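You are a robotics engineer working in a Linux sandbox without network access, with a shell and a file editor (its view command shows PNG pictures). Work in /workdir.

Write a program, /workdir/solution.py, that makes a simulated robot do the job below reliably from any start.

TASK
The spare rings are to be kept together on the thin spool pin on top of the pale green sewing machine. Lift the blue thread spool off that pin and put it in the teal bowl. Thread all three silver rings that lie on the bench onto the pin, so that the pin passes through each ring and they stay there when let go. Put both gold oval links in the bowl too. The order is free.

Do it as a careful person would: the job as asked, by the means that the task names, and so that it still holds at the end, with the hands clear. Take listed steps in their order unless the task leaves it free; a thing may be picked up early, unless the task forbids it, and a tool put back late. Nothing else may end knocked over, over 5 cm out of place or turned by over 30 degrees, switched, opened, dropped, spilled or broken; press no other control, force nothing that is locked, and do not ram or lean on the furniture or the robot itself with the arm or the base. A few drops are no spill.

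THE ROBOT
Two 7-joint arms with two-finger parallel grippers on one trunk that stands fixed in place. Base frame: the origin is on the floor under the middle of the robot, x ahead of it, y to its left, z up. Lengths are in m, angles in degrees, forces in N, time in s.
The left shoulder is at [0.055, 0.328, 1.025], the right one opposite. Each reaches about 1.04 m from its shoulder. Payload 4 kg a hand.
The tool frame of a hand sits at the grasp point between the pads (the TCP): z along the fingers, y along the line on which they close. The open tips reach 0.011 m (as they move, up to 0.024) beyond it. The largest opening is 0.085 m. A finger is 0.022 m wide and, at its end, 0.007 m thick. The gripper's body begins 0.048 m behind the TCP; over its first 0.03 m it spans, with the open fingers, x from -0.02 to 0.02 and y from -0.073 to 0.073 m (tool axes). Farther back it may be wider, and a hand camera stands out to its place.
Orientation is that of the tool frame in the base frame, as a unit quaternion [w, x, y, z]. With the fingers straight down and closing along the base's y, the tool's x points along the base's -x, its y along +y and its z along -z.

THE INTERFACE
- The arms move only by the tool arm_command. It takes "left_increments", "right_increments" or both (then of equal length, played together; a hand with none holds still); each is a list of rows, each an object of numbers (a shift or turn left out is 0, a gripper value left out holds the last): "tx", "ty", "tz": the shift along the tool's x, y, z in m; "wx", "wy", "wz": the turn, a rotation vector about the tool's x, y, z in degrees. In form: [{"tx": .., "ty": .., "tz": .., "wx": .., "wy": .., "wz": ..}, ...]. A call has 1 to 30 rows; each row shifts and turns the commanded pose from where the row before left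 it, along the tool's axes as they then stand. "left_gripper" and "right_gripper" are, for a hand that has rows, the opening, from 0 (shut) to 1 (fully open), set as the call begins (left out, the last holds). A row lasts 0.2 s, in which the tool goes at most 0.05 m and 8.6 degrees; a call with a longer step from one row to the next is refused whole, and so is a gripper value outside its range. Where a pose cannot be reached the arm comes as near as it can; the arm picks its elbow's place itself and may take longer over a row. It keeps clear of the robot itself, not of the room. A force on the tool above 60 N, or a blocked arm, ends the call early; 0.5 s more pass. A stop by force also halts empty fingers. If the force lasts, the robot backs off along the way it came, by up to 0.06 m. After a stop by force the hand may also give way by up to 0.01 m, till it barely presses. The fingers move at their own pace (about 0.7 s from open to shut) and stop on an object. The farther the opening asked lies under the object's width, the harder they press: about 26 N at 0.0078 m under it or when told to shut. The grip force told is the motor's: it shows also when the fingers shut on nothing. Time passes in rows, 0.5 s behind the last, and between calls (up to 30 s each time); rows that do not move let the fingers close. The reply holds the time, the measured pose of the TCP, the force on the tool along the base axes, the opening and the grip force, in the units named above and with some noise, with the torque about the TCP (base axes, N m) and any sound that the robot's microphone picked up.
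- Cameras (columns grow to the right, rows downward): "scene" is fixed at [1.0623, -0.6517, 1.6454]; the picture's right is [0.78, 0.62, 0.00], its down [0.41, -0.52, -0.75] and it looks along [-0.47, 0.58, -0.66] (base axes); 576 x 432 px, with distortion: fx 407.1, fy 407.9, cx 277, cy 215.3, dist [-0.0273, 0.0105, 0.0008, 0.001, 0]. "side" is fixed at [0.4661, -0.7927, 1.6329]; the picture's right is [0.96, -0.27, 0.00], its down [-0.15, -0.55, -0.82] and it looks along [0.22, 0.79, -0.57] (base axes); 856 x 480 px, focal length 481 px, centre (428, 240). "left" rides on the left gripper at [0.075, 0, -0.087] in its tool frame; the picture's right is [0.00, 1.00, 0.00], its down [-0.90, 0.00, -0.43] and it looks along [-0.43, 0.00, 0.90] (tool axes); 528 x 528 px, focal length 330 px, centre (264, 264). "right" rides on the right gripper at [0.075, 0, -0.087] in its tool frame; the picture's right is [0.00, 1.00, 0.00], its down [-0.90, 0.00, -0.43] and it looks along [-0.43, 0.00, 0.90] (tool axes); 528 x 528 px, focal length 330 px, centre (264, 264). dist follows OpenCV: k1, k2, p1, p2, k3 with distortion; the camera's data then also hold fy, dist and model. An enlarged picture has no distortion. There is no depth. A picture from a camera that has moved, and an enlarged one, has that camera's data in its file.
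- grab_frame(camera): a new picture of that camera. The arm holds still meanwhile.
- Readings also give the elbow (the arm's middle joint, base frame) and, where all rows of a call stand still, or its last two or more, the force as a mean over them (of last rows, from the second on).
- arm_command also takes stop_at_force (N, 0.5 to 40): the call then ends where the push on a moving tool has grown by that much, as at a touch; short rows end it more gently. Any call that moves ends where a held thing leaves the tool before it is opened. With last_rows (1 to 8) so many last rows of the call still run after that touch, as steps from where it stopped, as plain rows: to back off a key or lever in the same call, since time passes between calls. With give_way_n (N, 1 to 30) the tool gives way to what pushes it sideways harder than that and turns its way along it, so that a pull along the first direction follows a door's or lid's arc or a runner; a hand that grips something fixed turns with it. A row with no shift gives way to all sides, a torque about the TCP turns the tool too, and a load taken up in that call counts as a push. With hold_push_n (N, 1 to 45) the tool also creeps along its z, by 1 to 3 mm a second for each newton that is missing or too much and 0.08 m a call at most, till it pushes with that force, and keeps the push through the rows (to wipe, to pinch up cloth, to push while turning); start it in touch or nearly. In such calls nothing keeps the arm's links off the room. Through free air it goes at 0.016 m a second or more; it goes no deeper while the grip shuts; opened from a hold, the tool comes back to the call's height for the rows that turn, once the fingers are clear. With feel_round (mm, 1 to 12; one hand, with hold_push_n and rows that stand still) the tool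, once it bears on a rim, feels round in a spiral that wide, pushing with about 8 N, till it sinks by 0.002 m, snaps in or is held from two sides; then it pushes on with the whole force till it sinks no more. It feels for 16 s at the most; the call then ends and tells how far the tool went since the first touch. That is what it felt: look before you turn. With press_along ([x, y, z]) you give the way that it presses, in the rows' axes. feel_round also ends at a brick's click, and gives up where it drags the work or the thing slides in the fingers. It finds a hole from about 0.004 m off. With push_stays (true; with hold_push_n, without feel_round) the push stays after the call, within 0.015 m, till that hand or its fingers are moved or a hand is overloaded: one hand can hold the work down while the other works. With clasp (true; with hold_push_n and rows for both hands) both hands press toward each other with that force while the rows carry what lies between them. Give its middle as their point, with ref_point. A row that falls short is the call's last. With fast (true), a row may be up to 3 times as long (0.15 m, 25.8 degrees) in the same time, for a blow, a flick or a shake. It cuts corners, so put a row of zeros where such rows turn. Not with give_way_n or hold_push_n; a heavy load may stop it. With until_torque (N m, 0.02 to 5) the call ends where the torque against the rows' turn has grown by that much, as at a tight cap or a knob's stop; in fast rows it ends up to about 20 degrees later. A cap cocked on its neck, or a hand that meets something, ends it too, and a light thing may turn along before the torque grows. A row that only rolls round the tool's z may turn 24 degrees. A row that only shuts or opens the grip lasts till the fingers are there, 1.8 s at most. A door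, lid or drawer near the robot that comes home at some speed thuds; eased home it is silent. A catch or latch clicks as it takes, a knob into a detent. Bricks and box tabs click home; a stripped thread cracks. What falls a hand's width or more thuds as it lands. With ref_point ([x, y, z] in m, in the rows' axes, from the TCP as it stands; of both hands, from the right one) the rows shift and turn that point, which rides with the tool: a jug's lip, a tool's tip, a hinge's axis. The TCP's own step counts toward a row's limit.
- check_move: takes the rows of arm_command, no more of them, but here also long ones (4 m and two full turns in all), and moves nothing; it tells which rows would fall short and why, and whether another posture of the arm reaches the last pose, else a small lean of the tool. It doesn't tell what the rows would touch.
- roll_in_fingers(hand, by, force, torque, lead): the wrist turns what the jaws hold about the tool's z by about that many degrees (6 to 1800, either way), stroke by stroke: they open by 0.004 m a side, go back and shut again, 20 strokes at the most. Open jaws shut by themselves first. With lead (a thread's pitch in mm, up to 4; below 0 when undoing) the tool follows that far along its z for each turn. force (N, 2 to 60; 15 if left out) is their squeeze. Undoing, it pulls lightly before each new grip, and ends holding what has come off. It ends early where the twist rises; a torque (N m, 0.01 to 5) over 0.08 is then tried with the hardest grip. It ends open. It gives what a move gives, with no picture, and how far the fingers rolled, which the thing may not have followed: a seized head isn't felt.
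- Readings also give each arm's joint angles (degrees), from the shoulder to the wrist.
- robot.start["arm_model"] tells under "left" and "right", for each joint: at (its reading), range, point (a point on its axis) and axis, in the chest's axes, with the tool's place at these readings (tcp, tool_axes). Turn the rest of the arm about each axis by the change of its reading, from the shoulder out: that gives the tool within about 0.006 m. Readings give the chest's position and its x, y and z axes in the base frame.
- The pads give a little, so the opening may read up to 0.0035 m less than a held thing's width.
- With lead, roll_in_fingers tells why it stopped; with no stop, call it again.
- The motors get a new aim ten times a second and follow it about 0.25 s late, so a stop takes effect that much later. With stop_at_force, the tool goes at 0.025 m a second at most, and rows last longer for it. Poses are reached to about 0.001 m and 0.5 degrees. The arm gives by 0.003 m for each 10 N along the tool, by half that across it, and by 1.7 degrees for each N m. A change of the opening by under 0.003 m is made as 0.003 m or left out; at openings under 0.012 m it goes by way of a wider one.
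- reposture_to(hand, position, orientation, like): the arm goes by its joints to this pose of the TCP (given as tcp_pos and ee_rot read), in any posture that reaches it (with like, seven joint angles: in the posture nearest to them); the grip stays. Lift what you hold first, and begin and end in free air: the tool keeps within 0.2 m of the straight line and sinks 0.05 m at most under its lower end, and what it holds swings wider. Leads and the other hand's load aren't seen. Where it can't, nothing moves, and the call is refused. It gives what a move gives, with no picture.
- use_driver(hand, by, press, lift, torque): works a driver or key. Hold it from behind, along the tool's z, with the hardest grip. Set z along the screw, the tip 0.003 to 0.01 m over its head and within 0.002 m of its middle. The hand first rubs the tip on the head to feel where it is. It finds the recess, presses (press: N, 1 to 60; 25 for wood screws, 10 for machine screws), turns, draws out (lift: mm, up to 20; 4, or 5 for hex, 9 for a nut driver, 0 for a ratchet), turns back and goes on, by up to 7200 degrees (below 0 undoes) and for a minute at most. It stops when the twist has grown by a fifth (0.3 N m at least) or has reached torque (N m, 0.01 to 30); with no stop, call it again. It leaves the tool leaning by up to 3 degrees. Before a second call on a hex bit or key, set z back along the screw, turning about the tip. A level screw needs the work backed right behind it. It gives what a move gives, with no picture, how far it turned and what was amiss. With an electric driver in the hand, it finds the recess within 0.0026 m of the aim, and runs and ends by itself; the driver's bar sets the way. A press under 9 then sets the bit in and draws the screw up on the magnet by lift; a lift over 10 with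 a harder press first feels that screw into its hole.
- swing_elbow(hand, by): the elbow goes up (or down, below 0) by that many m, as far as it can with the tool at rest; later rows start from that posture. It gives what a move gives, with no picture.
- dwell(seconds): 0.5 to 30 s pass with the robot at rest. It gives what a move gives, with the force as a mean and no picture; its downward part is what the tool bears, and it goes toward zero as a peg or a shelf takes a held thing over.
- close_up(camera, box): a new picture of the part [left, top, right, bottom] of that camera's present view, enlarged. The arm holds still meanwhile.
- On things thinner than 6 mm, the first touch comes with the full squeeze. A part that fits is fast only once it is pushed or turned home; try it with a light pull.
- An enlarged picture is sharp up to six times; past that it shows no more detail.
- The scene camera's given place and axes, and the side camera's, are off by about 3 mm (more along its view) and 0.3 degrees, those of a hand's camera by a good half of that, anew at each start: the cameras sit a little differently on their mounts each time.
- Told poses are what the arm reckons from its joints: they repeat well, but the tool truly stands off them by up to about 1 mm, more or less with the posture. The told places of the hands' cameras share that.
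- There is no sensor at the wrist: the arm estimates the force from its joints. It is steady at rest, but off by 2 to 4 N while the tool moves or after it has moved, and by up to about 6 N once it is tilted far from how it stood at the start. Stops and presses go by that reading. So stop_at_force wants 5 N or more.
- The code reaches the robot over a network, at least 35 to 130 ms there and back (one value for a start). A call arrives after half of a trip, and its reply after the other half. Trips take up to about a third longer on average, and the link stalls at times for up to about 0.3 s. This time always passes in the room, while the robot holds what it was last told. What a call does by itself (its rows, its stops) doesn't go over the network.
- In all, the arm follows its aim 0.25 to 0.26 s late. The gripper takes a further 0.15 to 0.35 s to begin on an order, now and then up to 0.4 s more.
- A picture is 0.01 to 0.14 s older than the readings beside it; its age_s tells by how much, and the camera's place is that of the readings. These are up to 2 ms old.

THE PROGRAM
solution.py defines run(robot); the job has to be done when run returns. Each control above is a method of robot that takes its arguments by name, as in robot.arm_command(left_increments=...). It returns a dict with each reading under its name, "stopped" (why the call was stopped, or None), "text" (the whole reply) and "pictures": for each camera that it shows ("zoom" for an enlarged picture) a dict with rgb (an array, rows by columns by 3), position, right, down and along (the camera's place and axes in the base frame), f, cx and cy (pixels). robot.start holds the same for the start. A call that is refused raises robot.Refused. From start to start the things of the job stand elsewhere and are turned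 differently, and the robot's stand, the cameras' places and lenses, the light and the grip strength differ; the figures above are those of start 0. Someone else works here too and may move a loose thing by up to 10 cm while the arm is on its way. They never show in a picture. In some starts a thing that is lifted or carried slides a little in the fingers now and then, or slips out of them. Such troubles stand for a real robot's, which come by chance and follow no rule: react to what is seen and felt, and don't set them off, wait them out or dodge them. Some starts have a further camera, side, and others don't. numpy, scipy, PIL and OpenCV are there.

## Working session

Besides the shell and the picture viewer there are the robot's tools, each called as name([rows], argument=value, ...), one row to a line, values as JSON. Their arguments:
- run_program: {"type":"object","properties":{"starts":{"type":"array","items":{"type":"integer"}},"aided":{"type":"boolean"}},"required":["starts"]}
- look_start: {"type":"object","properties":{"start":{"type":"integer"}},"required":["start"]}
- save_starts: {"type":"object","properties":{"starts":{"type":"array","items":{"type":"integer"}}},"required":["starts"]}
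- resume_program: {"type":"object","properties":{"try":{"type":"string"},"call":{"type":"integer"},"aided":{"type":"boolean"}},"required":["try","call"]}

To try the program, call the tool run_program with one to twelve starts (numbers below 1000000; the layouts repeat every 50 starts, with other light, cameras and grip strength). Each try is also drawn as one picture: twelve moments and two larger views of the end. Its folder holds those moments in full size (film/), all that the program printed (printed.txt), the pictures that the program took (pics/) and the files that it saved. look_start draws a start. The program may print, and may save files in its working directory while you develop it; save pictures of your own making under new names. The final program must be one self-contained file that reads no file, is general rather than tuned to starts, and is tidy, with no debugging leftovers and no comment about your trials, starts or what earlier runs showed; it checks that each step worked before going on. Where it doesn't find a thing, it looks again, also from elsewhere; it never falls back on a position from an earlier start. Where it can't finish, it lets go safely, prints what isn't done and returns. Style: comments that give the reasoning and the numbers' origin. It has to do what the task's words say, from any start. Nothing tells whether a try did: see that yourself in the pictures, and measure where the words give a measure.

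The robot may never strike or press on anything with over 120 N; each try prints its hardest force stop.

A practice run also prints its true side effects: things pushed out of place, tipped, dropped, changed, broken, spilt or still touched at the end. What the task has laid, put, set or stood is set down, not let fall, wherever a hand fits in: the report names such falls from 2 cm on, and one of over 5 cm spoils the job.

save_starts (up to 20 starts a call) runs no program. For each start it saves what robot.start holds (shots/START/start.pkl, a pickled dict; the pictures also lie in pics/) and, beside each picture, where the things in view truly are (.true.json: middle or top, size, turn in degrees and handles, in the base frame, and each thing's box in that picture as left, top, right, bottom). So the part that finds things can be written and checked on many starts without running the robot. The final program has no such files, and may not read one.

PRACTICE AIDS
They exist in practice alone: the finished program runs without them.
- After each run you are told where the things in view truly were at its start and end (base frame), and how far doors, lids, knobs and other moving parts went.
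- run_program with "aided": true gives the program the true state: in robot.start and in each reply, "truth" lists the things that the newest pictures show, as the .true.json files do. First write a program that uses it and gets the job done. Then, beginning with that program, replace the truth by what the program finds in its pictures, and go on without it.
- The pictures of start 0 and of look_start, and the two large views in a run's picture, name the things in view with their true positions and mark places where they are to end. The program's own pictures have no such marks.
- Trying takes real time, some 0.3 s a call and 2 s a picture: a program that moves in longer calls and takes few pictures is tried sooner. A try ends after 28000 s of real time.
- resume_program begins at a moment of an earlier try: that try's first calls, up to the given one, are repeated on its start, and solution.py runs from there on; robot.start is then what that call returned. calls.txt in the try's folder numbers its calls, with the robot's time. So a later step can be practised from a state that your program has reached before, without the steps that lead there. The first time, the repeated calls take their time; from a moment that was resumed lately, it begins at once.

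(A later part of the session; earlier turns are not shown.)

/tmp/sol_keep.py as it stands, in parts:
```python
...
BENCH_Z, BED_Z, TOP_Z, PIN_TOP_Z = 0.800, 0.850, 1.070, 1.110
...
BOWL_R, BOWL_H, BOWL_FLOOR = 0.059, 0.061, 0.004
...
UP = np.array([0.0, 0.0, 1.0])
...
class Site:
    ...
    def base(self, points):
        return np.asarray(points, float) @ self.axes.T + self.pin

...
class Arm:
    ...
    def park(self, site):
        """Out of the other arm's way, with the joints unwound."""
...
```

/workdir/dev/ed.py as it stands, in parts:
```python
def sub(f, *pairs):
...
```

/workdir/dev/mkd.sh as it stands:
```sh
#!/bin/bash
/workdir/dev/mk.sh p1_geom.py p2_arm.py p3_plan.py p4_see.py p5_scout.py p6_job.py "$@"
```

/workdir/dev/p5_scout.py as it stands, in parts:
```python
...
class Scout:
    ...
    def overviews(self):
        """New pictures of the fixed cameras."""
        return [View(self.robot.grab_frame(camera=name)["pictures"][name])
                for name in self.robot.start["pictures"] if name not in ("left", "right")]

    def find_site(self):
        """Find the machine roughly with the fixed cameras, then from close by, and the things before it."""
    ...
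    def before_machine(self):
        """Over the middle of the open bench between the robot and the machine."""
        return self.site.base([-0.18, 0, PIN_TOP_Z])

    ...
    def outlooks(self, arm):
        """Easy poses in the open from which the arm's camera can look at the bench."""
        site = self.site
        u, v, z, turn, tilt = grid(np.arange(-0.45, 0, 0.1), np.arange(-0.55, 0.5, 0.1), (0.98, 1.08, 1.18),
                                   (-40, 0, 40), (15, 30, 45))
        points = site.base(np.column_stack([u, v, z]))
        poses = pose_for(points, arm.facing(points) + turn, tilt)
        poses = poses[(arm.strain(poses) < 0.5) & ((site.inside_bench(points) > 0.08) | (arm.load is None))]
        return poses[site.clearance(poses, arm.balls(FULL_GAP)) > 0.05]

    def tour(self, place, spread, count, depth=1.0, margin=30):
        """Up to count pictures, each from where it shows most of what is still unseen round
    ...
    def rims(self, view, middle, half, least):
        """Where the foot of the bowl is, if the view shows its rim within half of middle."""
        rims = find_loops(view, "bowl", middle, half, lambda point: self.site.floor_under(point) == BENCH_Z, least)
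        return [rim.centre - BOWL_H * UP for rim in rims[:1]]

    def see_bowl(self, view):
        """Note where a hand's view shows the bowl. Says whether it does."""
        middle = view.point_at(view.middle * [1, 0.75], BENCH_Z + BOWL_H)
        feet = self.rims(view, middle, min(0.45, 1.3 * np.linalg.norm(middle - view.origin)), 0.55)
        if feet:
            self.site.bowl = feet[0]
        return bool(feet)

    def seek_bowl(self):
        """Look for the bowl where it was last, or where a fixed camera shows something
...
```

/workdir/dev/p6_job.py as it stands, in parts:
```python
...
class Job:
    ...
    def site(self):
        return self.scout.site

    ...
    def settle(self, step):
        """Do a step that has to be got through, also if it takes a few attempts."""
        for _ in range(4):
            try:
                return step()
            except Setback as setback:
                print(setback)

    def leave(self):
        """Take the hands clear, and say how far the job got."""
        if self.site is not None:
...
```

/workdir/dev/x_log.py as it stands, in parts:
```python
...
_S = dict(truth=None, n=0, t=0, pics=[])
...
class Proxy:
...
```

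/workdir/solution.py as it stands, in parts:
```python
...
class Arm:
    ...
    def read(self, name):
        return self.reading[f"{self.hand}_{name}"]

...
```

```bash
cd /workdir/dev; cat ed.py; python3 - <<'EOF'
import sys; sys.path.insert(0,'/workdir/dev')
from ed import sub
sub('p5_scout.py',
('''        site = self.site
        hints = [site.bowl] if site.bowl is not None else [
            foot for view in self.overviews() for foot in self.rims(view, site.base([0, 0, BENCH_Z + BOWL_H]), 0.6, 0.3)]
        rounds = [(hint + BOWL_H * UP, 0.04, 2) for hint in hints] + [(self.before_machine(), 0.6, 16)]
        return any(self.see_bowl(view) for round_ in rounds for view in self.tour(*round_, margin=90))
''','''        hints, middle = [self.site.bowl], self.site.base([0, 0, BENCH_Z + BOWL_H])
        if self.site.bowl is None:
            hints = [foot for view in self.overviews() for foot in self.rims(view, middle, 0.6, 0.3)]
        tours = [(hint + BOWL_H * UP, 0.04, 2) for hint in hints] + [(self.before_machine(), 0.6, 16)]
        return any(self.see_bowl(view) for tour in tours for view in self.tour(*tour, margin=90))
'''))
EOF
awk 'length>120{print FILENAME": "FNR": "length}' p[1-6]_[gaps]*.py p6_job.py; cat > x_noside.py <<'EOF'

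_run_side = run
def run(robot):
    robot.start['pictures'].pop('side', None)
    _run_side(robot)
EOF
./mkd.sh x_log.py x_noside.py; cat sum.py
```

```text
def sub(f, *pairs):
    s=open(f).read()
    for a,b in pairs:
        if isinstance(a, tuple):
            i=s.index(a[0]); j=s.index(a[1], i); s=s[:i]+b+s[j:]; continue
        assert s.count(a)==1,(f,a,s.count(a))
        s=s.replace(a,b)
    open(f,'w').write(s)
import sys,re,glob,numpy as np
for r in sorted(sum((glob.glob('/workdir/runs/'+a) for a in sys.argv[1:]),[]),key=lambda r:(r.split('_')[0],int(r.split('start')[1]))):
    try: L=open(r+'/log.txt').read().split('\n')
    except OSError: print(r,'no log'); continue
    print('==',r.split('/')[-1],L[-2][:14],' '.join(re.sub(r'np.float64|array|[()]| +0\. *\]|  +',' ',l.split('find_machine')[1]).replace('  ',' ') for l in L if 'find_machine' in l))
    E=[np.array(l.split('err [')[1].rstrip('] ').split(),float) for l in L if ' sight ' in l and 'err [' in l]
    Q=np.array([l.split('q [')[1].rstrip('] ').split() for l in L if 'q [' in l],float)
    sc=[float(re.search(r' (\d\.\d\d) ',l.split(']')[2]).group(1)) for l in L if ' sight ' in l and 'None' not in l]
    print('   err',np.round(np.max([np.hypot(*e[:2]) for e in E]),1) if E else '','min score',min(sc) if sc else '','q',np.abs(Q).max(0).astype(int),'drags',sum('choose_drag' in l for l in L),'postures',sum('] take_posture' in l for l in L)-2)
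    for l in L:
        if '!!' in l or 'THUD' in l or 'INJECT' in l or 'fell_in_bowl' in l or '] search' in l: print('  ',l[:150])
```

run_program(starts=[7029,286,283,328,372,240,241,242])

```text
start 7029: the program ran to its end; ended at 318 s after 126 calls; force stops 0; side effects: none; picture: runs/035_start7029/film.png
truly, at the start (base frame, m): thread spool middle [0.885, -0.1, 1.092], turned -90.0 degrees; bowl middle [0.595, 0.216, 0.831], turned 71.0 degrees; harness ring middle [0.619, -0.251, 0.803], turned -89.0 degrees; spool pin top [0.885, -0.1, 1.07], turned -90.0 degrees; harness ring middle [0.89, -0.353, 0.803], turned -58.0 degrees; harness ring middle [0.637, -0.066, 0.803], turned -172.0 degrees; hook link middle [0.744, 0.091, 0.802], turned 170.0 degrees; hook link middle [0.574, -0.15, 0.802], turned -42.0 degrees
truly, at the end (base frame, m): thread spool middle [0.597, 0.225, 0.828], turned 5.0 degrees; bowl middle [0.595, 0.216, 0.831], turned 71.0 degrees; harness ring middle [0.887, -0.101, 1.079], turned -93.0 degrees; spool pin top [0.885, -0.1, 1.07], turned -90.0 degrees; harness ring middle [0.882, -0.102, 1.085], turned -40.0 degrees; harness ring middle [0.885, -0.099, 1.073], turned 179.0 degrees; hook link middle [0.598, 0.216, 0.811], turned -86.0 degrees; hook link middle [0.598, 0.22, 0.806], turned -88.0 degrees
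truly, parts that move: sewing machine start button slides from 0 (shut) to 3 (open) mm: -0 at the start, -0 to -0 on the way, -0 at the end; sewing machine hand wheel turns from 0 (shut) to 360 (open) degrees: -0 at the start, -0 to -0 on the way, -0 at the end; ribbon drawer slides from 0 (shut) to 340 (open) mm: 0 at the start, 0 to 0 on the way, 0 at the end; presser foot lifter slides from 0 (shut) to 30 (open) mm: 0.3 at the start, 0.3 to 0.3 on the way, 0.3 at the end; bells drawer slides from 0 (shut) to 120 (open) mm: 0 at the start, 0 to 0 on the way, 0 at the end; snaps drawer slides from 0 (shut) to 120 (open) mm: 0 at the start, 0 to 0 on the way, 0 at the end
link: it slipped out of the fingers
ring: it is not where it was seen
Done: spool and links in the bowl, rings on the pin.

start 286: the program ran to its end; ended at 336 s after 136 calls; force stops 0; side effects: none; picture: runs/035_start286/film.png
truly, at the start (base frame, m): thread spool middle [0.885, -0.05, 1.092], turned -90.0 degrees; bowl middle [0.58, 0.3, 0.831], turned 102.0 degrees; harness ring middle [0.566, 0.073, 0.803], turned 136.0 degrees; spool pin top [0.885, -0.05, 1.07], turned -90.0 degrees; harness ring middle [0.533, -0.271, 0.803], turned -126.0 degrees; harness ring middle [0.64, 0.024, 0.803], turned 104.0 degrees; hook link middle [0.736, -0.038, 0.802], turned 144.0 degrees; hook link middle [0.526, -0.069, 0.802], turned 57.0 degrees
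truly, at the end (base frame, m): thread spool middle [0.593, 0.299, 0.827], turned -38.0 degrees; bowl middle [0.58, 0.3, 0.831], turned 102.0 degrees; harness ring middle [0.881, -0.048, 1.073], turned 119.0 degrees; spool pin top [0.885, -0.05, 1.07], turned -90.0 degrees; harness ring middle [0.882, -0.047, 1.085], turned -42.0 degrees; harness ring middle [0.883, -0.047, 1.079], turned -31.0 degrees; hook link middle [0.579, 0.295, 0.806], turned -109.0 degrees; hook link middle [0.587, 0.304, 0.809], turned 88.0 degrees
truly, parts that move: sewing machine start button slides from 0 (shut) to 3 (open) mm: -0 at the start, -0 to -0 on the way, -0 at the end; sewing machine hand wheel turns from 0 (shut) to 360 (open) degrees: -0 at the start, -0 to -0 on the way, -0 at the end; ribbon drawer slides from 0 (shut) to 340 (open) mm: 0 at the start, 0 to 0 on the way, 0 at the end; presser foot lifter slides from 0 (shut) to 30 (open) mm: 0.3 at the start, 0.3 to 0.3 on the way, 0.3 at the end; bells drawer slides from 0 (shut) to 120 (open) mm: 0 at the start, 0 to 0 on the way, 0 at the end
ring: it slipped out of the fingers
ring: it slipped out of the fingers
Done: spool and links in the bowl, rings on the pin.

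start 283: the program ran to its end; ended at 313 s after 134 calls; force stops 0; side effects: none; picture: runs/035_start283/film.png
truly, at the start (base frame, m): thread spool middle [0.885, -0.05, 1.092], turned -90.0 degrees; bowl middle [0.604, 0.304, 0.831], turned -90.0 degrees; harness ring middle [0.837, -0.241, 0.803], turned -146.0 degrees; spool pin top [0.885, -0.05, 1.07], turned -90.0 degrees; harness ring middle [0.739, -0.04, 0.803], turned -8.0 degrees; harness ring middle [0.547, 0.013, 0.803], turned -9.0 degrees; hook link middle [0.634, -0.103, 0.802], turned -21.0 degrees; hook link middle [0.56, 0.139, 0.802], turned 41.0 degrees
truly, at the end (base frame, m): thread spool middle [0.601, 0.303, 0.828], turned -12.0 degrees; bowl middle [0.604, 0.304, 0.831], turned -90.0 degrees; harness ring middle [0.881, -0.053, 1.085], turned 176.0 degrees; spool pin top [0.885, -0.05, 1.07], turned -90.0 degrees; harness ring middle [0.881, -0.049, 1.073], turned -12.0 degrees; harness ring middle [0.881, -0.05, 1.079], turned -6.0 degrees; hook link middle [0.6, 0.302, 0.806], turned 72.0 degrees; hook link middle [0.598, 0.312, 0.811], turned 84.0 degrees
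truly, parts that move: sewing machine start button slides from 0 (shut) to 3 (open) mm: -0 at the start, -0 to -0 on the way, -0 at the end; sewing machine hand wheel turns from 0 (shut) to 360 (open) degrees: -0 at the start, -0 to -0 on the way, -0 at the end; ribbon drawer slides from 0 (shut) to 340 (open) mm: 0 at the start, 0 to 0 on the way, 0 at the end; presser foot lifter slides from 0 (shut) to 30 (open) mm: 0.3 at the start, 0.3 to 0.3 on the way, 0.3 at the end; bells drawer slides from 0 (shut) to 120 (open) mm: 0 at the start, 0 to 0 on the way, 0 at the end
ring: the jaws shut to 31 mm and do not have it
Done: spool and links in the bowl, rings on the pin.

start 328: the program ran to its end; ended at 273 s after 117 calls; force stops 0; side effects: none; picture: runs/035_start328/film.png
truly, at the start (base frame, m): thread spool middle [0.661, 0.661, 1.092], turned -45.0 degrees; bowl middle [0.32, 0.769, 0.831], turned 133.0 degrees; harness ring middle [0.496, 0.617, 0.803], turned -138.0 degrees; spool pin top [0.661, 0.661, 1.07], turned -45.0 degrees; harness ring middle [0.556, 0.26, 0.803], turned 8.0 degrees; harness ring middle [0.739, 0.418, 0.803], turned -47.0 degrees; hook link middle [0.428, 0.723, 0.802], turned -43.0 degrees; hook link middle [0.55, 0.53, 0.802], turned -147.0 degrees; presser foot lifter middle [0.481, 0.851, 0.922], slid to 0.0003 (shut 0.0, open 0.03)
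truly, at the end (base frame, m): thread spool middle [0.315, 0.746, 0.836], turned 10.0 degrees; bowl middle [0.32, 0.769, 0.831], turned 133.0 degrees; harness ring middle [0.662, 0.66, 1.073], turned -112.0 degrees; spool pin top [0.661, 0.661, 1.07], turned -45.0 degrees; harness ring middle [0.66, 0.658, 1.085], turned 77.0 degrees; harness ring middle [0.663, 0.66, 1.079], turned -24.0 degrees; hook link middle [0.321, 0.768, 0.811], turned -87.0 degrees; hook link middle [0.323, 0.767, 0.806], turned -90.0 degrees; sewing machine middle [0.59, 0.732, 0.955], turned -45.0 degrees; presser foot lifter middle [0.481, 0.851, 0.922], slid to 0.0003 (shut 0.0, open 0.03); sewing machine hand wheel middle [0.739, 0.584, 1.02], turned to -0.0 degrees (shut 0.0, open 360.0); sewing machine start button middle [0.634, 0.599, 0.9], slid to -0.0 (shut 0.0, open 0.003)
truly, parts that move: presser foot lifter slides from 0 (shut) to 30 (open) mm: 0.3 at the start, 0.3 to 0.3 on the way, 0.3 at the end; sewing machine hand wheel turns from 0 (shut) to 360 (open) degrees: -0 at the start, -0 to -0 on the way, -0 at the end; sewing machine start button slides from 0 (shut) to 3 (open) mm: -0 at the start, -0 to -0 on the way, -0 at the end; ribbon drawer slides from 0 (shut) to 340 (open) mm: 0 at the start, 0 to 0 on the way, 0 at the end; bells drawer slides from 0 (shut) to 120 (open) mm: 0 at the start, 0 to 0 on the way, 0 at the end; snaps drawer slides from 0 (shut) to 120 (open) mm: 0 at the start, 0 to 0 on the way, 0 at the end
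Done: spool and links in the bowl, rings on the pin.

start 372: the program ran to its end; ended at 476 s after 189 calls; force stops 0; side effects: none; picture: runs/035_start372/film.png
truly, at the start (base frame, m): thread spool middle [0.661, 0.59, 1.092], turned -45.0 degrees; bowl middle [0.337, 0.573, 0.831], turned -56.0 degrees; harness ring middle [0.776, 0.47, 0.803], turned -164.0 degrees; spool pin top [0.661, 0.59, 1.07], turned -45.0 degrees; harness ring middle [0.827, 0.402, 0.803], turned -92.0 degrees; harness ring middle [0.588, 0.404, 0.803], turned -38.0 degrees; hook link middle [0.482, 0.384, 0.802], turned 160.0 degrees; hook link middle [0.41, 0.343, 0.802], turned -132.0 degrees; presser foot lifter middle [0.481, 0.78, 0.922], slid to 0.0003 (shut 0.0, open 0.03)
truly, at the end (base frame, m): thread spool middle [0.319, 0.576, 0.835], turned -95.0 degrees; bowl middle [0.336, 0.573, 0.831], turned -56.0 degrees; harness ring middle [0.662, 0.589, 1.085], turned 117.0 degrees; spool pin top [0.661, 0.59, 1.07], turned -45.0 degrees; harness ring middle [0.662, 0.588, 1.079], turned -85.0 degrees; harness ring middle [0.662, 0.587, 1.073], turned 67.0 degrees; hook link middle [0.339, 0.571, 0.806], turned 156.0 degrees; hook link middle [0.333, 0.57, 0.81], turned -18.0 degrees; presser foot lifter middle [0.481, 0.78, 0.922], slid to 0.0003 (shut 0.0, open 0.03); sewing machine middle [0.59, 0.661, 0.955], turned -45.0 degrees; sewing machine start button middle [0.634, 0.528, 0.9], slid to -0.0 (shut 0.0, open 0.003); sewing machine hand wheel middle [0.739, 0.513, 1.02], turned to -0.0 degrees (shut 0.0, open 360.0)
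truly, parts that move: presser foot lifter slides from 0 (shut) to 30 (open) mm: 0.3 at the start, 0.3 to 0.3 on the way, 0.3 at the end; sewing machine start button slides from 0 (shut) to 3 (open) mm: -0 at the start, -0 to -0 on the way, -0 at the end; sewing machine hand wheel turns from 0 (shut) to 360 (open) degrees: -0 at the start, -0 to -0 on the way, -0 at the end; ribbon drawer slides from 0 (shut) to 340 (open) mm: 0 at the start, 0 to 0 on the way, 0 at the end; bells drawer slides from 0 (shut) to 120 (open) mm: 0 at the start, 0 to 0 on the way, 0 at the end; snaps drawer slides from 0 (shut) to 120 (open) mm: 0 at the start, 0 to 0 on the way, 0 at the end
link: it slipped out of the fingers
link: it slipped out of the fingers
ring: it slipped out of the fingers
ring: it slipped out of the fingers
Done: spool and links in the bowl, rings on the pin.

start 240: the program ran to its end; ended at 286 s after 119 calls; force stops 0; side effects: none; picture: runs/035_start240/film.png
truly, at the start (base frame, m): thread spool middle [0.935, -0.05, 1.092], turned -90.0 degrees; bowl middle [0.737, 0.255, 0.831], turned -174.0 degrees; harness ring middle [0.62, -0.005, 0.803], turned -98.0 degrees; spool pin top [0.935, -0.05, 1.07], turned -90.0 degrees; harness ring middle [0.585, -0.112, 0.803], turned -90.0 degrees; harness ring middle [0.791, -0.086, 0.803], turned 96.0 degrees; hook link middle [0.78, 0.042, 0.802], turned 20.0 degrees; hook link middle [0.781, 0.134, 0.802], turned -139.0 degrees
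truly, at the end (base frame, m): thread spool middle [0.745, 0.256, 0.828], turned -52.0 degrees; bowl middle [0.737, 0.255, 0.831], turned -174.0 degrees; harness ring middle [0.936, -0.051, 1.079], turned -120.0 degrees; spool pin top [0.935, -0.05, 1.07], turned -90.0 degrees; harness ring middle [0.937, -0.051, 1.085], turned -120.0 degrees; harness ring middle [0.935, -0.053, 1.073], turned 95.0 degrees; hook link middle [0.741, 0.254, 0.806], turned 53.0 degrees; hook link middle [0.741, 0.253, 0.811], turned -127.0 degrees
truly, parts that move: sewing machine start button slides from 0 (shut) to 3 (open) mm: -0 at the start, -0 to -0 on the way, -0 at the end; sewing machine hand wheel turns from 0 (shut) to 360 (open) degrees: -0 at the start, -0 to -0 on the way, -0 at the end; presser foot lifter slides from 0 (shut) to 30 (open) mm: 0.3 at the start, 0.3 to 0.3 on the way, 0.3 at the end; ribbon drawer slides from 0 (shut) to 340 (open) mm: 0 at the start, 0 to 0 on the way, 0 at the end; bells drawer slides from 0 (shut) to 120 (open) mm: 0 at the start, 0 to 0 on the way, 0 at the end
link: it slipped out of the fingers just over its place
ring: the jaws shut to 39 mm and do not have it
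Done: spool and links in the bowl, rings on the pin.

start 241: the program ran to its end; ended at 367 s after 144 calls; force stops 0; side effects: none; picture: runs/035_start241/film.png
truly, at the start (base frame, m): thread spool middle [0.885, 0.0, 1.092], turned -90.0 degrees; bowl middle [0.552, 0.351, 0.831], turned 82.0 degrees; harness ring middle [0.661, 0.032, 0.803], turned 147.0 degrees; spool pin top [0.885, 0.0, 1.07], turned -90.0 degrees; harness ring middle [0.552, -0.019, 0.803], turned -119.0 degrees; harness ring middle [0.663, -0.183, 0.803], turned 144.0 degrees; hook link middle [0.766, -0.123, 0.802], turned -99.0 degrees; hook link middle [0.531, 0.17, 0.802], turned -8.0 degrees
truly, at the end (base frame, m): thread spool middle [0.551, 0.359, 0.828], turned -13.0 degrees; bowl middle [0.552, 0.351, 0.831], turned 82.0 degrees; harness ring middle [0.886, 0.001, 1.073], turned 151.0 degrees; spool pin top [0.885, 0.0, 1.07], turned -90.0 degrees; harness ring middle [0.885, 0.002, 1.079], turned -88.0 degrees; harness ring middle [0.887, 0.003, 1.085], turned 166.0 degrees; hook link middle [0.55, 0.356, 0.81], turned 78.0 degrees; hook link middle [0.55, 0.346, 0.806], turned 84.0 degrees
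truly, parts that move: sewing machine start button slides from 0 (shut) to 3 (open) mm: -0 at the start, -0 to -0 on the way, -0 at the end; ribbon drawer slides from 0 (shut) to 340 (open) mm: 0 at the start, 0 to 0 on the way, 0 at the end; presser foot lifter slides from 0 (shut) to 30 (open) mm: 0.3 at the start, 0.3 to 0.3 on the way, 0.3 at the end; sewing machine hand wheel turns from 0 (shut) to 360 (open) degrees: -0 at the start, -0 to -0 on the way, -0 at the end; bells drawer slides from 0 (shut) to 120 (open) mm: 0 at the start, 0 to 0 on the way, 0 at the end
link: it slipped out of the fingers
link: it is not where it was seen
link: it slipped out of the fingers
Done: spool and links in the bowl, rings on the pin.

start 242: the program ran to its end; ended at 267 s after 107 calls; force stops 0; side effects: none; picture: runs/035_start242/film.png
truly, at the start (base frame, m): thread spool middle [0.885, -0.1, 1.092], turned -90.0 degrees; bowl middle [0.677, 0.197, 0.831], turned 127.0 degrees; harness ring middle [0.555, -0.284, 0.803], turned -136.0 degrees; spool pin top [0.885, -0.1, 1.07], turned -90.0 degrees; harness ring middle [0.703, -0.25, 0.803], turned 144.0 degrees; harness ring middle [0.787, -0.299, 0.803], turned -3.0 degrees; hook link middle [0.628, 0.016, 0.802], turned -176.0 degrees; hook link middle [0.636, -0.192, 0.802], turned 52.0 degrees
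truly, at the end (base frame, m): thread spool middle [0.676, 0.2, 0.828], turned -43.0 degrees; bowl middle [0.677, 0.197, 0.831], turned 127.0 degrees; harness ring middle [0.885, -0.101, 1.073], turned -165.0 degrees; spool pin top [0.885, -0.1, 1.07], turned -90.0 degrees; harness ring middle [0.884, -0.1, 1.079], turned 152.0 degrees; harness ring middle [0.885, -0.099, 1.085], turned 8.0 degrees; hook link middle [0.683, 0.202, 0.811], turned -123.0 degrees; hook link middle [0.682, 0.2, 0.806], turned 58.0 degrees
truly, parts that move: sewing machine start button slides from 0 (shut) to 3 (open) mm: -0 at the start, -0 to -0 on the way, -0 at the end; sewing machine hand wheel turns from 0 (shut) to 360 (open) degrees: -0 at the start, -0 to -0 on the way, -0 at the end; ribbon drawer slides from 0 (shut) to 340 (open) mm: 0 at the start, 0 to 0 on the way, 0 at the end; presser foot lifter slides from 0 (shut) to 30 (open) mm: 0.3 at the start, 0.3 to 0.3 on the way, 0.3 at the end; bells drawer slides from 0 (shut) to 120 (open) mm: 0 at the start, 0 to 0 on the way, 0 at the end
Done: spool and links in the bowl, rings on the pin.
```

```bash
cd /workdir/dev; python3 sum.py '035*' | cut -c1-170
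```

```text
== 035_start240 [281.0 #118]      [ 0.9319, -0.0499, ,  -4.2 ,  0.71     [ 0.9395, -0.055 , ,  -0.2 ,  0.74 
   err  min score 0.87 q [110  64 138 128 147 108 167] drags 0 postures 2
   [ 94.1 #40] !! feel Lost it slipped out of the fingers [0.7385 0.2531 0.8152]
   [202.0 #91] !! lift Lost the jaws shut to 39 mm and do not have it [ 0.5824 -0.1125  0.803 ]
   [216.8 #94] search ('ring', (array([ 0.5824, -0.1125,  0.803 ]), False))
== 035_start241 [361.6 #143]      [ 0.8778, -0.0023, ,  0.0 ,  0.6     [0.8901, 0.0009, ,  -0.8 ,  0.7 
   err  min score 0.86 q [112  73  81 133 166 111 170] drags 0 postures 4
   [103.0 #40] !! move Lost it slipped out of the fingers [0.6709 0.2029 0.8313]
   [108.3 #41] search ('link', (array([0.6709, 0.2029, 0.8313]), True))
   [128.8 #48] !! correct Lost it is not where it was seen [0.6808 0.1407 0.802 ]
   [135.8 #50] search ('link', (array([0.6808, 0.1407, 0.802 ]), False))
   [160.3 #61] !! move Lost it slipped out of the fingers [0.6153 0.1131 0.8319]
   [164.3 #62] search ('link', (array([0.6153, 0.1131, 0.8319]), True))
== 035_start242 [267.2 #106]      [ 0.8912, -0.1089, ,  0.9 ,  0.83     [ 0.8912, -0.1026, ,  0.3 ,  0.77 
   err  min score 0.87 q [112  69  98 126 142 109 154] drags 0 postures 5
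   [256.4 #104] !! take_posture Stuck the right arm cannot take its posture: it found no way there; nothing moved 
== 035_start283 [313.4 #133]      [ 0.8828, -0.041 , ,  0.1 ,  0.68     [ 0.8893, -0.0454, ,  0.4 ,  0.77 
   err  min score 0.86 q [113  86  94 128 142 106 167] drags 0 postures 7
   [ 43.5 #12] search ('link', None)
   [237.9 #99] !! take_posture Stuck the right arm cannot take its posture: it found no way there; nothing moved 
   [261.9 #108] !! lift Lost the jaws shut to 31 mm and do not have it [ 0.8387 -0.2393  0.803 ]
   [263.9 #109] search ('ring', (array([ 0.8387, -0.2393,  0.803 ]), False))
== 035_start286 [330.4 #134]      [ 0.8934, -0.0482, ,  -0.2 ,  0.79     [ 0.8877, -0.0473, ,  0.4 ,  0.76 
   err  min score 0.86 q [113  66  96 128 144 112 160] drags 0 postures 5
   [181.0 #70]    THUD
   [182.5 #71] !! move Lost it slipped out of the fingers [ 0.7423 -0.0427  1.087 ]
   [182.5 #71] search ('ring', (array([ 0.7423, -0.0427,  1.087 ]), False))
   [246.5 #106] !! move Lost it slipped out of the fingers [ 0.6175 -0.207   0.8332]
   [250.2 #107] !! take_posture Stuck the right arm cannot take its posture: it found no way there; nothing moved 
   [261.1 #109] search ('ring', (array([ 0.6175, -0.207 ,  0.8332]), True))
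== 035_start328 [268.9 #116]      [0.6617, 0.6679, ,  44.2 ,  0.62     [0.6657, 0.6566, ,  44.8 ,  0.84 
   err  min score 0.87 q [112  63 102 140 149 112 158] drags 1 postures 2
== 035_start372 [469.5 #188]      [0.658, 0.569, ,  41.1 ,  0.54     [0.6567, 0.5891, ,  45.1 ,  0.72     [0.6612, 0.5826, ,  42.8 ,  0.85 
   err  min score 0.85 q [112  75  72 136 171 112 174] drags 2 postures 2
   [ 87.7 #33] !! move Lost it slipped out of the fingers [0.4117 0.3394 0.8232]
   [ 93.2 #35] search ('link', (array([0.4117, 0.3394, 0.8232]), True))
   [181.2 #71] !! move Lost it slipped out of the fingers [0.3995 0.3744 0.8271]
   [187.2 #73] search ('link', (array([0.3995, 0.3744, 0.8271]), True))
   [291.5 #115]    THUD
   [293.1 #116] !! move Lost it slipped out of the fingers [0.5757 0.4486 0.9715]
   [308.0 #118] search ('ring', (array([0.5757, 0.4486, 0.9715]), False))
   [395.4 #154]    THUD
   [397.1 #155] !! move Lost it slipped out of the fingers [0.566  0.5    1.1187]
   [397.1 #155] search ('ring', (array([0.566 , 0.5   , 1.1187]), False))
== 035_start7029 [312.5 #124]      [ 0.8871, -0.0952, ,  1.5 ,  0.8     [ 0.8907, -0.1062, ,  -0.3 ,  0.79 
   err  min score 0.86 q [112  74  90 126 154 112 156] drags 0 postures 3
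   [ 78.9 #24] !! move Lost it slipped out of the fingers [ 0.5814 -0.0791  0.8309]
   [ 83.7 #25] search ('link', (array([ 0.5814, -0.0791,  0.8309]), True))
   [201.4 #72] !! take_posture Stuck the right arm cannot take its posture: it found no way there; nothing moved 
   [241.5 #90] !! correct Lost it is not where it was seen [ 0.619  -0.2524  0.803 ]
```

View /workdir/runs/035_start372/film.png

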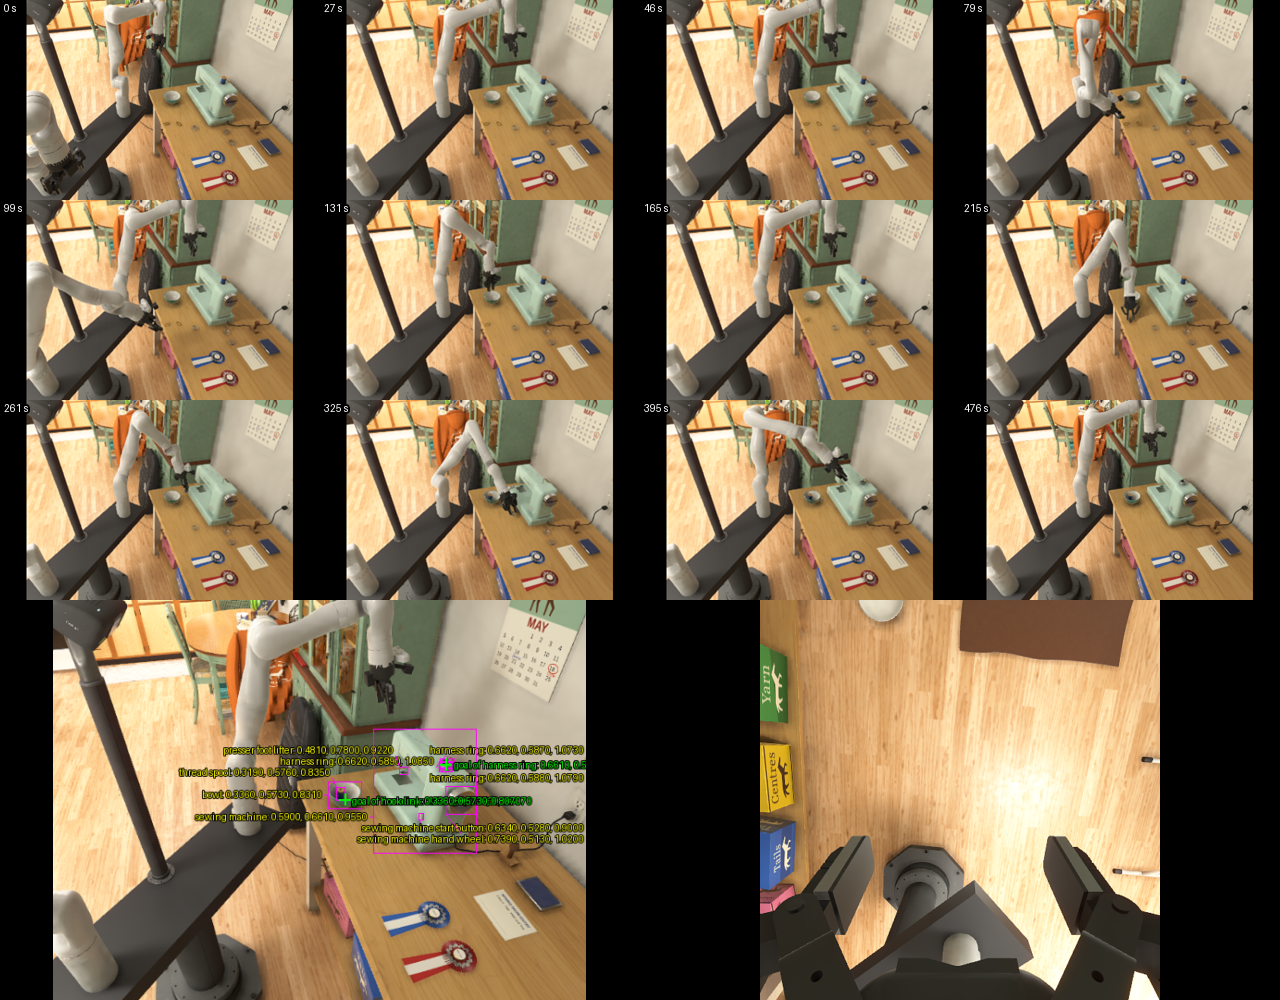

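```bash
cd /workdir/dev; cat > x_seek.py <<'EOF'

def run(robot):
    job = Job(Proxy(robot)); scout = job.scout
    scout.find_site(); site = scout.site
    first = site.bowl.copy(); print('first', first, _S['t'])
    for arm in job.arms: arm.park(site)
    site.bowl = None; n = len(_S['pics'])
    print('hints', scout.seek_bowl(), site.bowl, len(_S['pics']) - n, _S['t'])
    site.bowl = site.base([-0.25, -0.45, BENCH_Z]); n = len(_S['pics'])
    print('wrong', scout.seek_bowl(), site.bowl, len(_S['pics']) - n, _S['t'])
    job.leave()
EOF
./mkd.sh x_log.py x_seek.py
```

```text
(no output)
```

run_program(starts=[36,28,41], aided=true)

```text
start 36: the program ran to its end; ended at 78 s after 29 calls; force stops 0; side effects: none; picture: runs/036_start36/film.png
truly, at the start (base frame, m): thread spool middle [0.885, -0.05, 1.092], turned -90.0 degrees; bowl middle [0.58, 0.3, 0.831], turned 102.0 degrees; harness ring middle [0.566, 0.073, 0.803], turned 136.0 degrees; spool pin top [0.885, -0.05, 1.07], turned -90.0 degrees; harness ring middle [0.533, -0.271, 0.803], turned -126.0 degrees; harness ring middle [0.64, 0.024, 0.803], turned 104.0 degrees; hook link middle [0.736, -0.038, 0.802], turned 144.0 degrees; hook link middle [0.526, -0.069, 0.802], turned 57.0 degrees
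truly, at the end (base frame, m): thread spool middle [0.885, -0.05, 1.092], turned -90.0 degrees; bowl middle [0.58, 0.3, 0.831], turned 102.0 degrees; harness ring middle [0.566, 0.073, 0.803], turned 136.0 degrees; spool pin top [0.885, -0.05, 1.07], turned -90.0 degrees; harness ring middle [0.533, -0.271, 0.803], turned -126.0 degrees; harness ring middle [0.64, 0.024, 0.803], turned 104.0 degrees; hook link middle [0.736, -0.038, 0.802], turned 144.0 degrees; hook link middle [0.526, -0.069, 0.802], turned 57.0 degrees
truly, parts that move: sewing machine start button slides from 0 (shut) to 3 (open) mm: -0 at the start, -0 to -0 on the way, -0 at the end; sewing machine hand wheel turns from 0 (shut) to 360 (open) degrees: -0 at the start, -0 to -0 on the way, -0 at the end; ribbon drawer slides from 0 (shut) to 340 (open) mm: 0 at the start, 0 to 0 on the way, 0 at the end; presser foot lifter slides from 0 (shut) to 30 (open) mm: 0.3 at the start, 0.3 to 0.3 on the way, 0.3 at the end; hutch lamp switch turns from 0 (shut) to 50 (open) degrees: 50 at the start, 50 to 50 on the way, 50 at the end
first [0.5803 0.2998 0.8   ] 40.6
hints True [0.5824 0.2981 0.8   ] 3 51.2
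wrong True [0.5816 0.2996 0.8   ] 4 72.9
Not done: 2 link(s) not in the bowl; 1 spool(s) not in the bowl; 3 ring(s) not on the pin

start 28: the program ran to its end; ended at 62 s after 26 calls; force stops 0; side effects: none; picture: runs/036_start28/film.png
truly, at the start (base frame, m): thread spool middle [0.661, 0.661, 1.092], turned -45.0 degrees; bowl middle [0.32, 0.769, 0.831], turned 133.0 degrees; harness ring middle [0.496, 0.617, 0.803], turned -138.0 degrees; spool pin top [0.661, 0.661, 1.07], turned -45.0 degrees; harness ring middle [0.556, 0.26, 0.803], turned 8.0 degrees; harness ring middle [0.739, 0.418, 0.803], turned -47.0 degrees; hook link middle [0.428, 0.723, 0.802], turned -43.0 degrees; hook link middle [0.55, 0.53, 0.802], turned -147.0 degrees; presser foot lifter middle [0.481, 0.851, 0.922], slid to 0.0003 (shut 0.0, open 0.03)
truly, at the end (base frame, m): thread spool middle [0.661, 0.661, 1.092], turned -45.0 degrees; bowl middle [0.32, 0.769, 0.831], turned 133.0 degrees; harness ring middle [0.496, 0.617, 0.803], turned -138.0 degrees; spool pin top [0.661, 0.661, 1.07], turned -45.0 degrees; harness ring middle [0.556, 0.26, 0.803], turned 8.0 degrees; harness ring middle [0.739, 0.418, 0.803], turned -47.0 degrees; hook link middle [0.428, 0.723, 0.802], turned -43.0 degrees; hook link middle [0.55, 0.53, 0.802], turned -147.0 degrees; sewing machine middle [0.59, 0.732, 0.955], turned -45.0 degrees; presser foot lifter middle [0.481, 0.851, 0.922], slid to 0.0003 (shut 0.0, open 0.03); sewing machine hand wheel middle [0.739, 0.584, 1.02], turned to -0.0 degrees (shut 0.0, open 360.0); sewing machine start button middle [0.634, 0.599, 0.9], slid to -0.0 (shut 0.0, open 0.003)
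truly, parts that move: presser foot lifter slides from 0 (shut) to 30 (open) mm: 0.3 at the start, 0.3 to 0.3 on the way, 0.3 at the end; sewing machine hand wheel turns from 0 (shut) to 360 (open) degrees: -0 at the start, -0 to -0 on the way, -0 at the end; sewing machine start button slides from 0 (shut) to 3 (open) mm: -0 at the start, -0 to -0 on the way, -0 at the end; ribbon drawer slides from 0 (shut) to 340 (open) mm: 0 at the start, 0 to 0 on the way, 0 at the end; felt drawer slides from 0 (shut) to 340 (open) mm: 0 at the start, 0 to 0 on the way, 0 at the end
first [0.3186 0.7706 0.8   ] 25.3
hints True [0.3181 0.7688 0.8   ] 3 33.8
wrong True [0.3165 0.7703 0.8   ] 4 59.7
Not done: 2 link(s) not in the bowl; 1 spool(s) not in the bowl; 3 ring(s) not on the pin

start 41: the program ran to its end; ended at 94 s after 34 calls; force stops 0; side effects: none; picture: runs/036_start41/film.png
truly, at the start (base frame, m): thread spool middle [0.885, 0.0, 1.092], turned -90.0 degrees; bowl middle [0.552, 0.351, 0.831], turned 82.0 degrees; harness ring middle [0.661, 0.032, 0.803], turned 147.0 degrees; spool pin top [0.885, 0.0, 1.07], turned -90.0 degrees; harness ring middle [0.552, -0.019, 0.803], turned -119.0 degrees; harness ring middle [0.663, -0.183, 0.803], turned 144.0 degrees; hook link middle [0.766, -0.123, 0.802], turned -99.0 degrees; hook link middle [0.531, 0.17, 0.802], turned -8.0 degrees
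truly, at the end (base frame, m): thread spool middle [0.885, 0.0, 1.092], turned -90.0 degrees; bowl middle [0.552, 0.351, 0.831], turned 82.0 degrees; harness ring middle [0.661, 0.032, 0.803], turned 147.0 degrees; spool pin top [0.885, 0.0, 1.07], turned -90.0 degrees; harness ring middle [0.552, -0.019, 0.803], turned -119.0 degrees; harness ring middle [0.663, -0.183, 0.803], turned 144.0 degrees; hook link middle [0.766, -0.123, 0.802], turned -99.0 degrees; hook link middle [0.531, 0.17, 0.802], turned -8.0 degrees
truly, parts that move: sewing machine start button slides from 0 (shut) to 3 (open) mm: -0 at the start, -0 to -0 on the way, -0 at the end; sewing machine hand wheel turns from 0 (shut) to 360 (open) degrees: -0 at the start, -0 to -0 on the way, -0 at the end; ribbon drawer slides from 0 (shut) to 340 (open) mm: 0 at the start, 0 to 0 on the way, 0 at the end; presser foot lifter slides from 0 (shut) to 30 (open) mm: 0.3 at the start, 0.3 to 0.3 on the way, 0.3 at the end; felt drawer slides from 0 (shut) to 340 (open) mm: 0 at the start, 0 to 0 on the way, 0 at the end
first [0.5507 0.3501 0.8   ] 40.7
hints True [0.5511 0.3485 0.8   ] 3 56.2
wrong True [0.551 0.349 0.8  ] 5 86.1
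Not done: 2 link(s) not in the bowl; 1 spool(s) not in the bowl; 3 ring(s) not on the pin
```

```bash
cd /workdir/dev; mkdir -p old/w8; cp p*.py old/w8/; python3 - <<'EOF'
import sys; sys.path.insert(0,'/workdir/dev')
from ed import sub
sub('p6_job.py',('''        print(setback)
    job.leave()
''','''        print(setback)
    finally:
        job.leave()
'''))
EOF
./mkd.sh; cd ..; wc solution.py; awk 'length>120{print FNR": "length}' solution.py; python3 -m pyflakes solution.py 2>&1 | head; python3 - <<'EOF'
import ast,re,collections
s=open('/workdir/solution.py').read(); t=ast.parse(s)
names=collections.Counter(re.findall(r'[A-Za-z_]\w*',re.sub(r'#.*','',s)))
for n in ast.walk(t):
    if isinstance(n,(ast.FunctionDef,ast.ClassDef)) and names[n.name]<2: print('unused def',n.name)
    if isinstance(n,ast.Name) and isinstance(n.ctx,ast.Store) and names[n.id]<2: print('unused name',n.id,n.lineno)
    if isinstance(n,ast.alias) and names[(n.asname or n.name).split('.')[-1]]<2: print('unused import',n.name)
    if isinstance(n,ast.FunctionDef):
        used={x.id for x in ast.walk(n) if isinstance(x,ast.Name) and isinstance(x.ctx,ast.Load)}
        for a in n.args.args:
            if a.arg not in used and a.arg!='self': print('unused arg',n.name,a.arg)
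        for x in ast.walk(n):
            if isinstance(x,ast.Name) and isinstance(x.ctx,ast.Store) and x.id not in used and x.id!='_': print('unused local',n.name,x.id)
EOF
grep -n -i -E 'open\(|truth|debug|trial|start [0-9]|run [0-9]|earlier|todo' solution.py; grep -n 'print(' solution.py; md5sum solution.py
```

```text
 1527 10396 81184 solution.py
python3.13: No module named pyflakes
unused def run
775:def way_into_open(site, arm, thing, pose):
811:        drag.draw = way_into_open(site, drag.arm, thing, drag.pose)
1286:                print(f"{kind}: {setback}")
1324:                print(f"{kind}: it is in the bowl, but may have fallen in instead of being set down")
1420:            print(f"{thing.kind}: {loss} just over its place")
1506:                print(setback)
1517:        print("Not done: " + "; ".join(undone) if undone else "Done: spool and links in the bowl, rings on the pin.")
1525:        print(setback)
27dbfa290129a8cc2d8e604fa1d49e1a  solution.py
```

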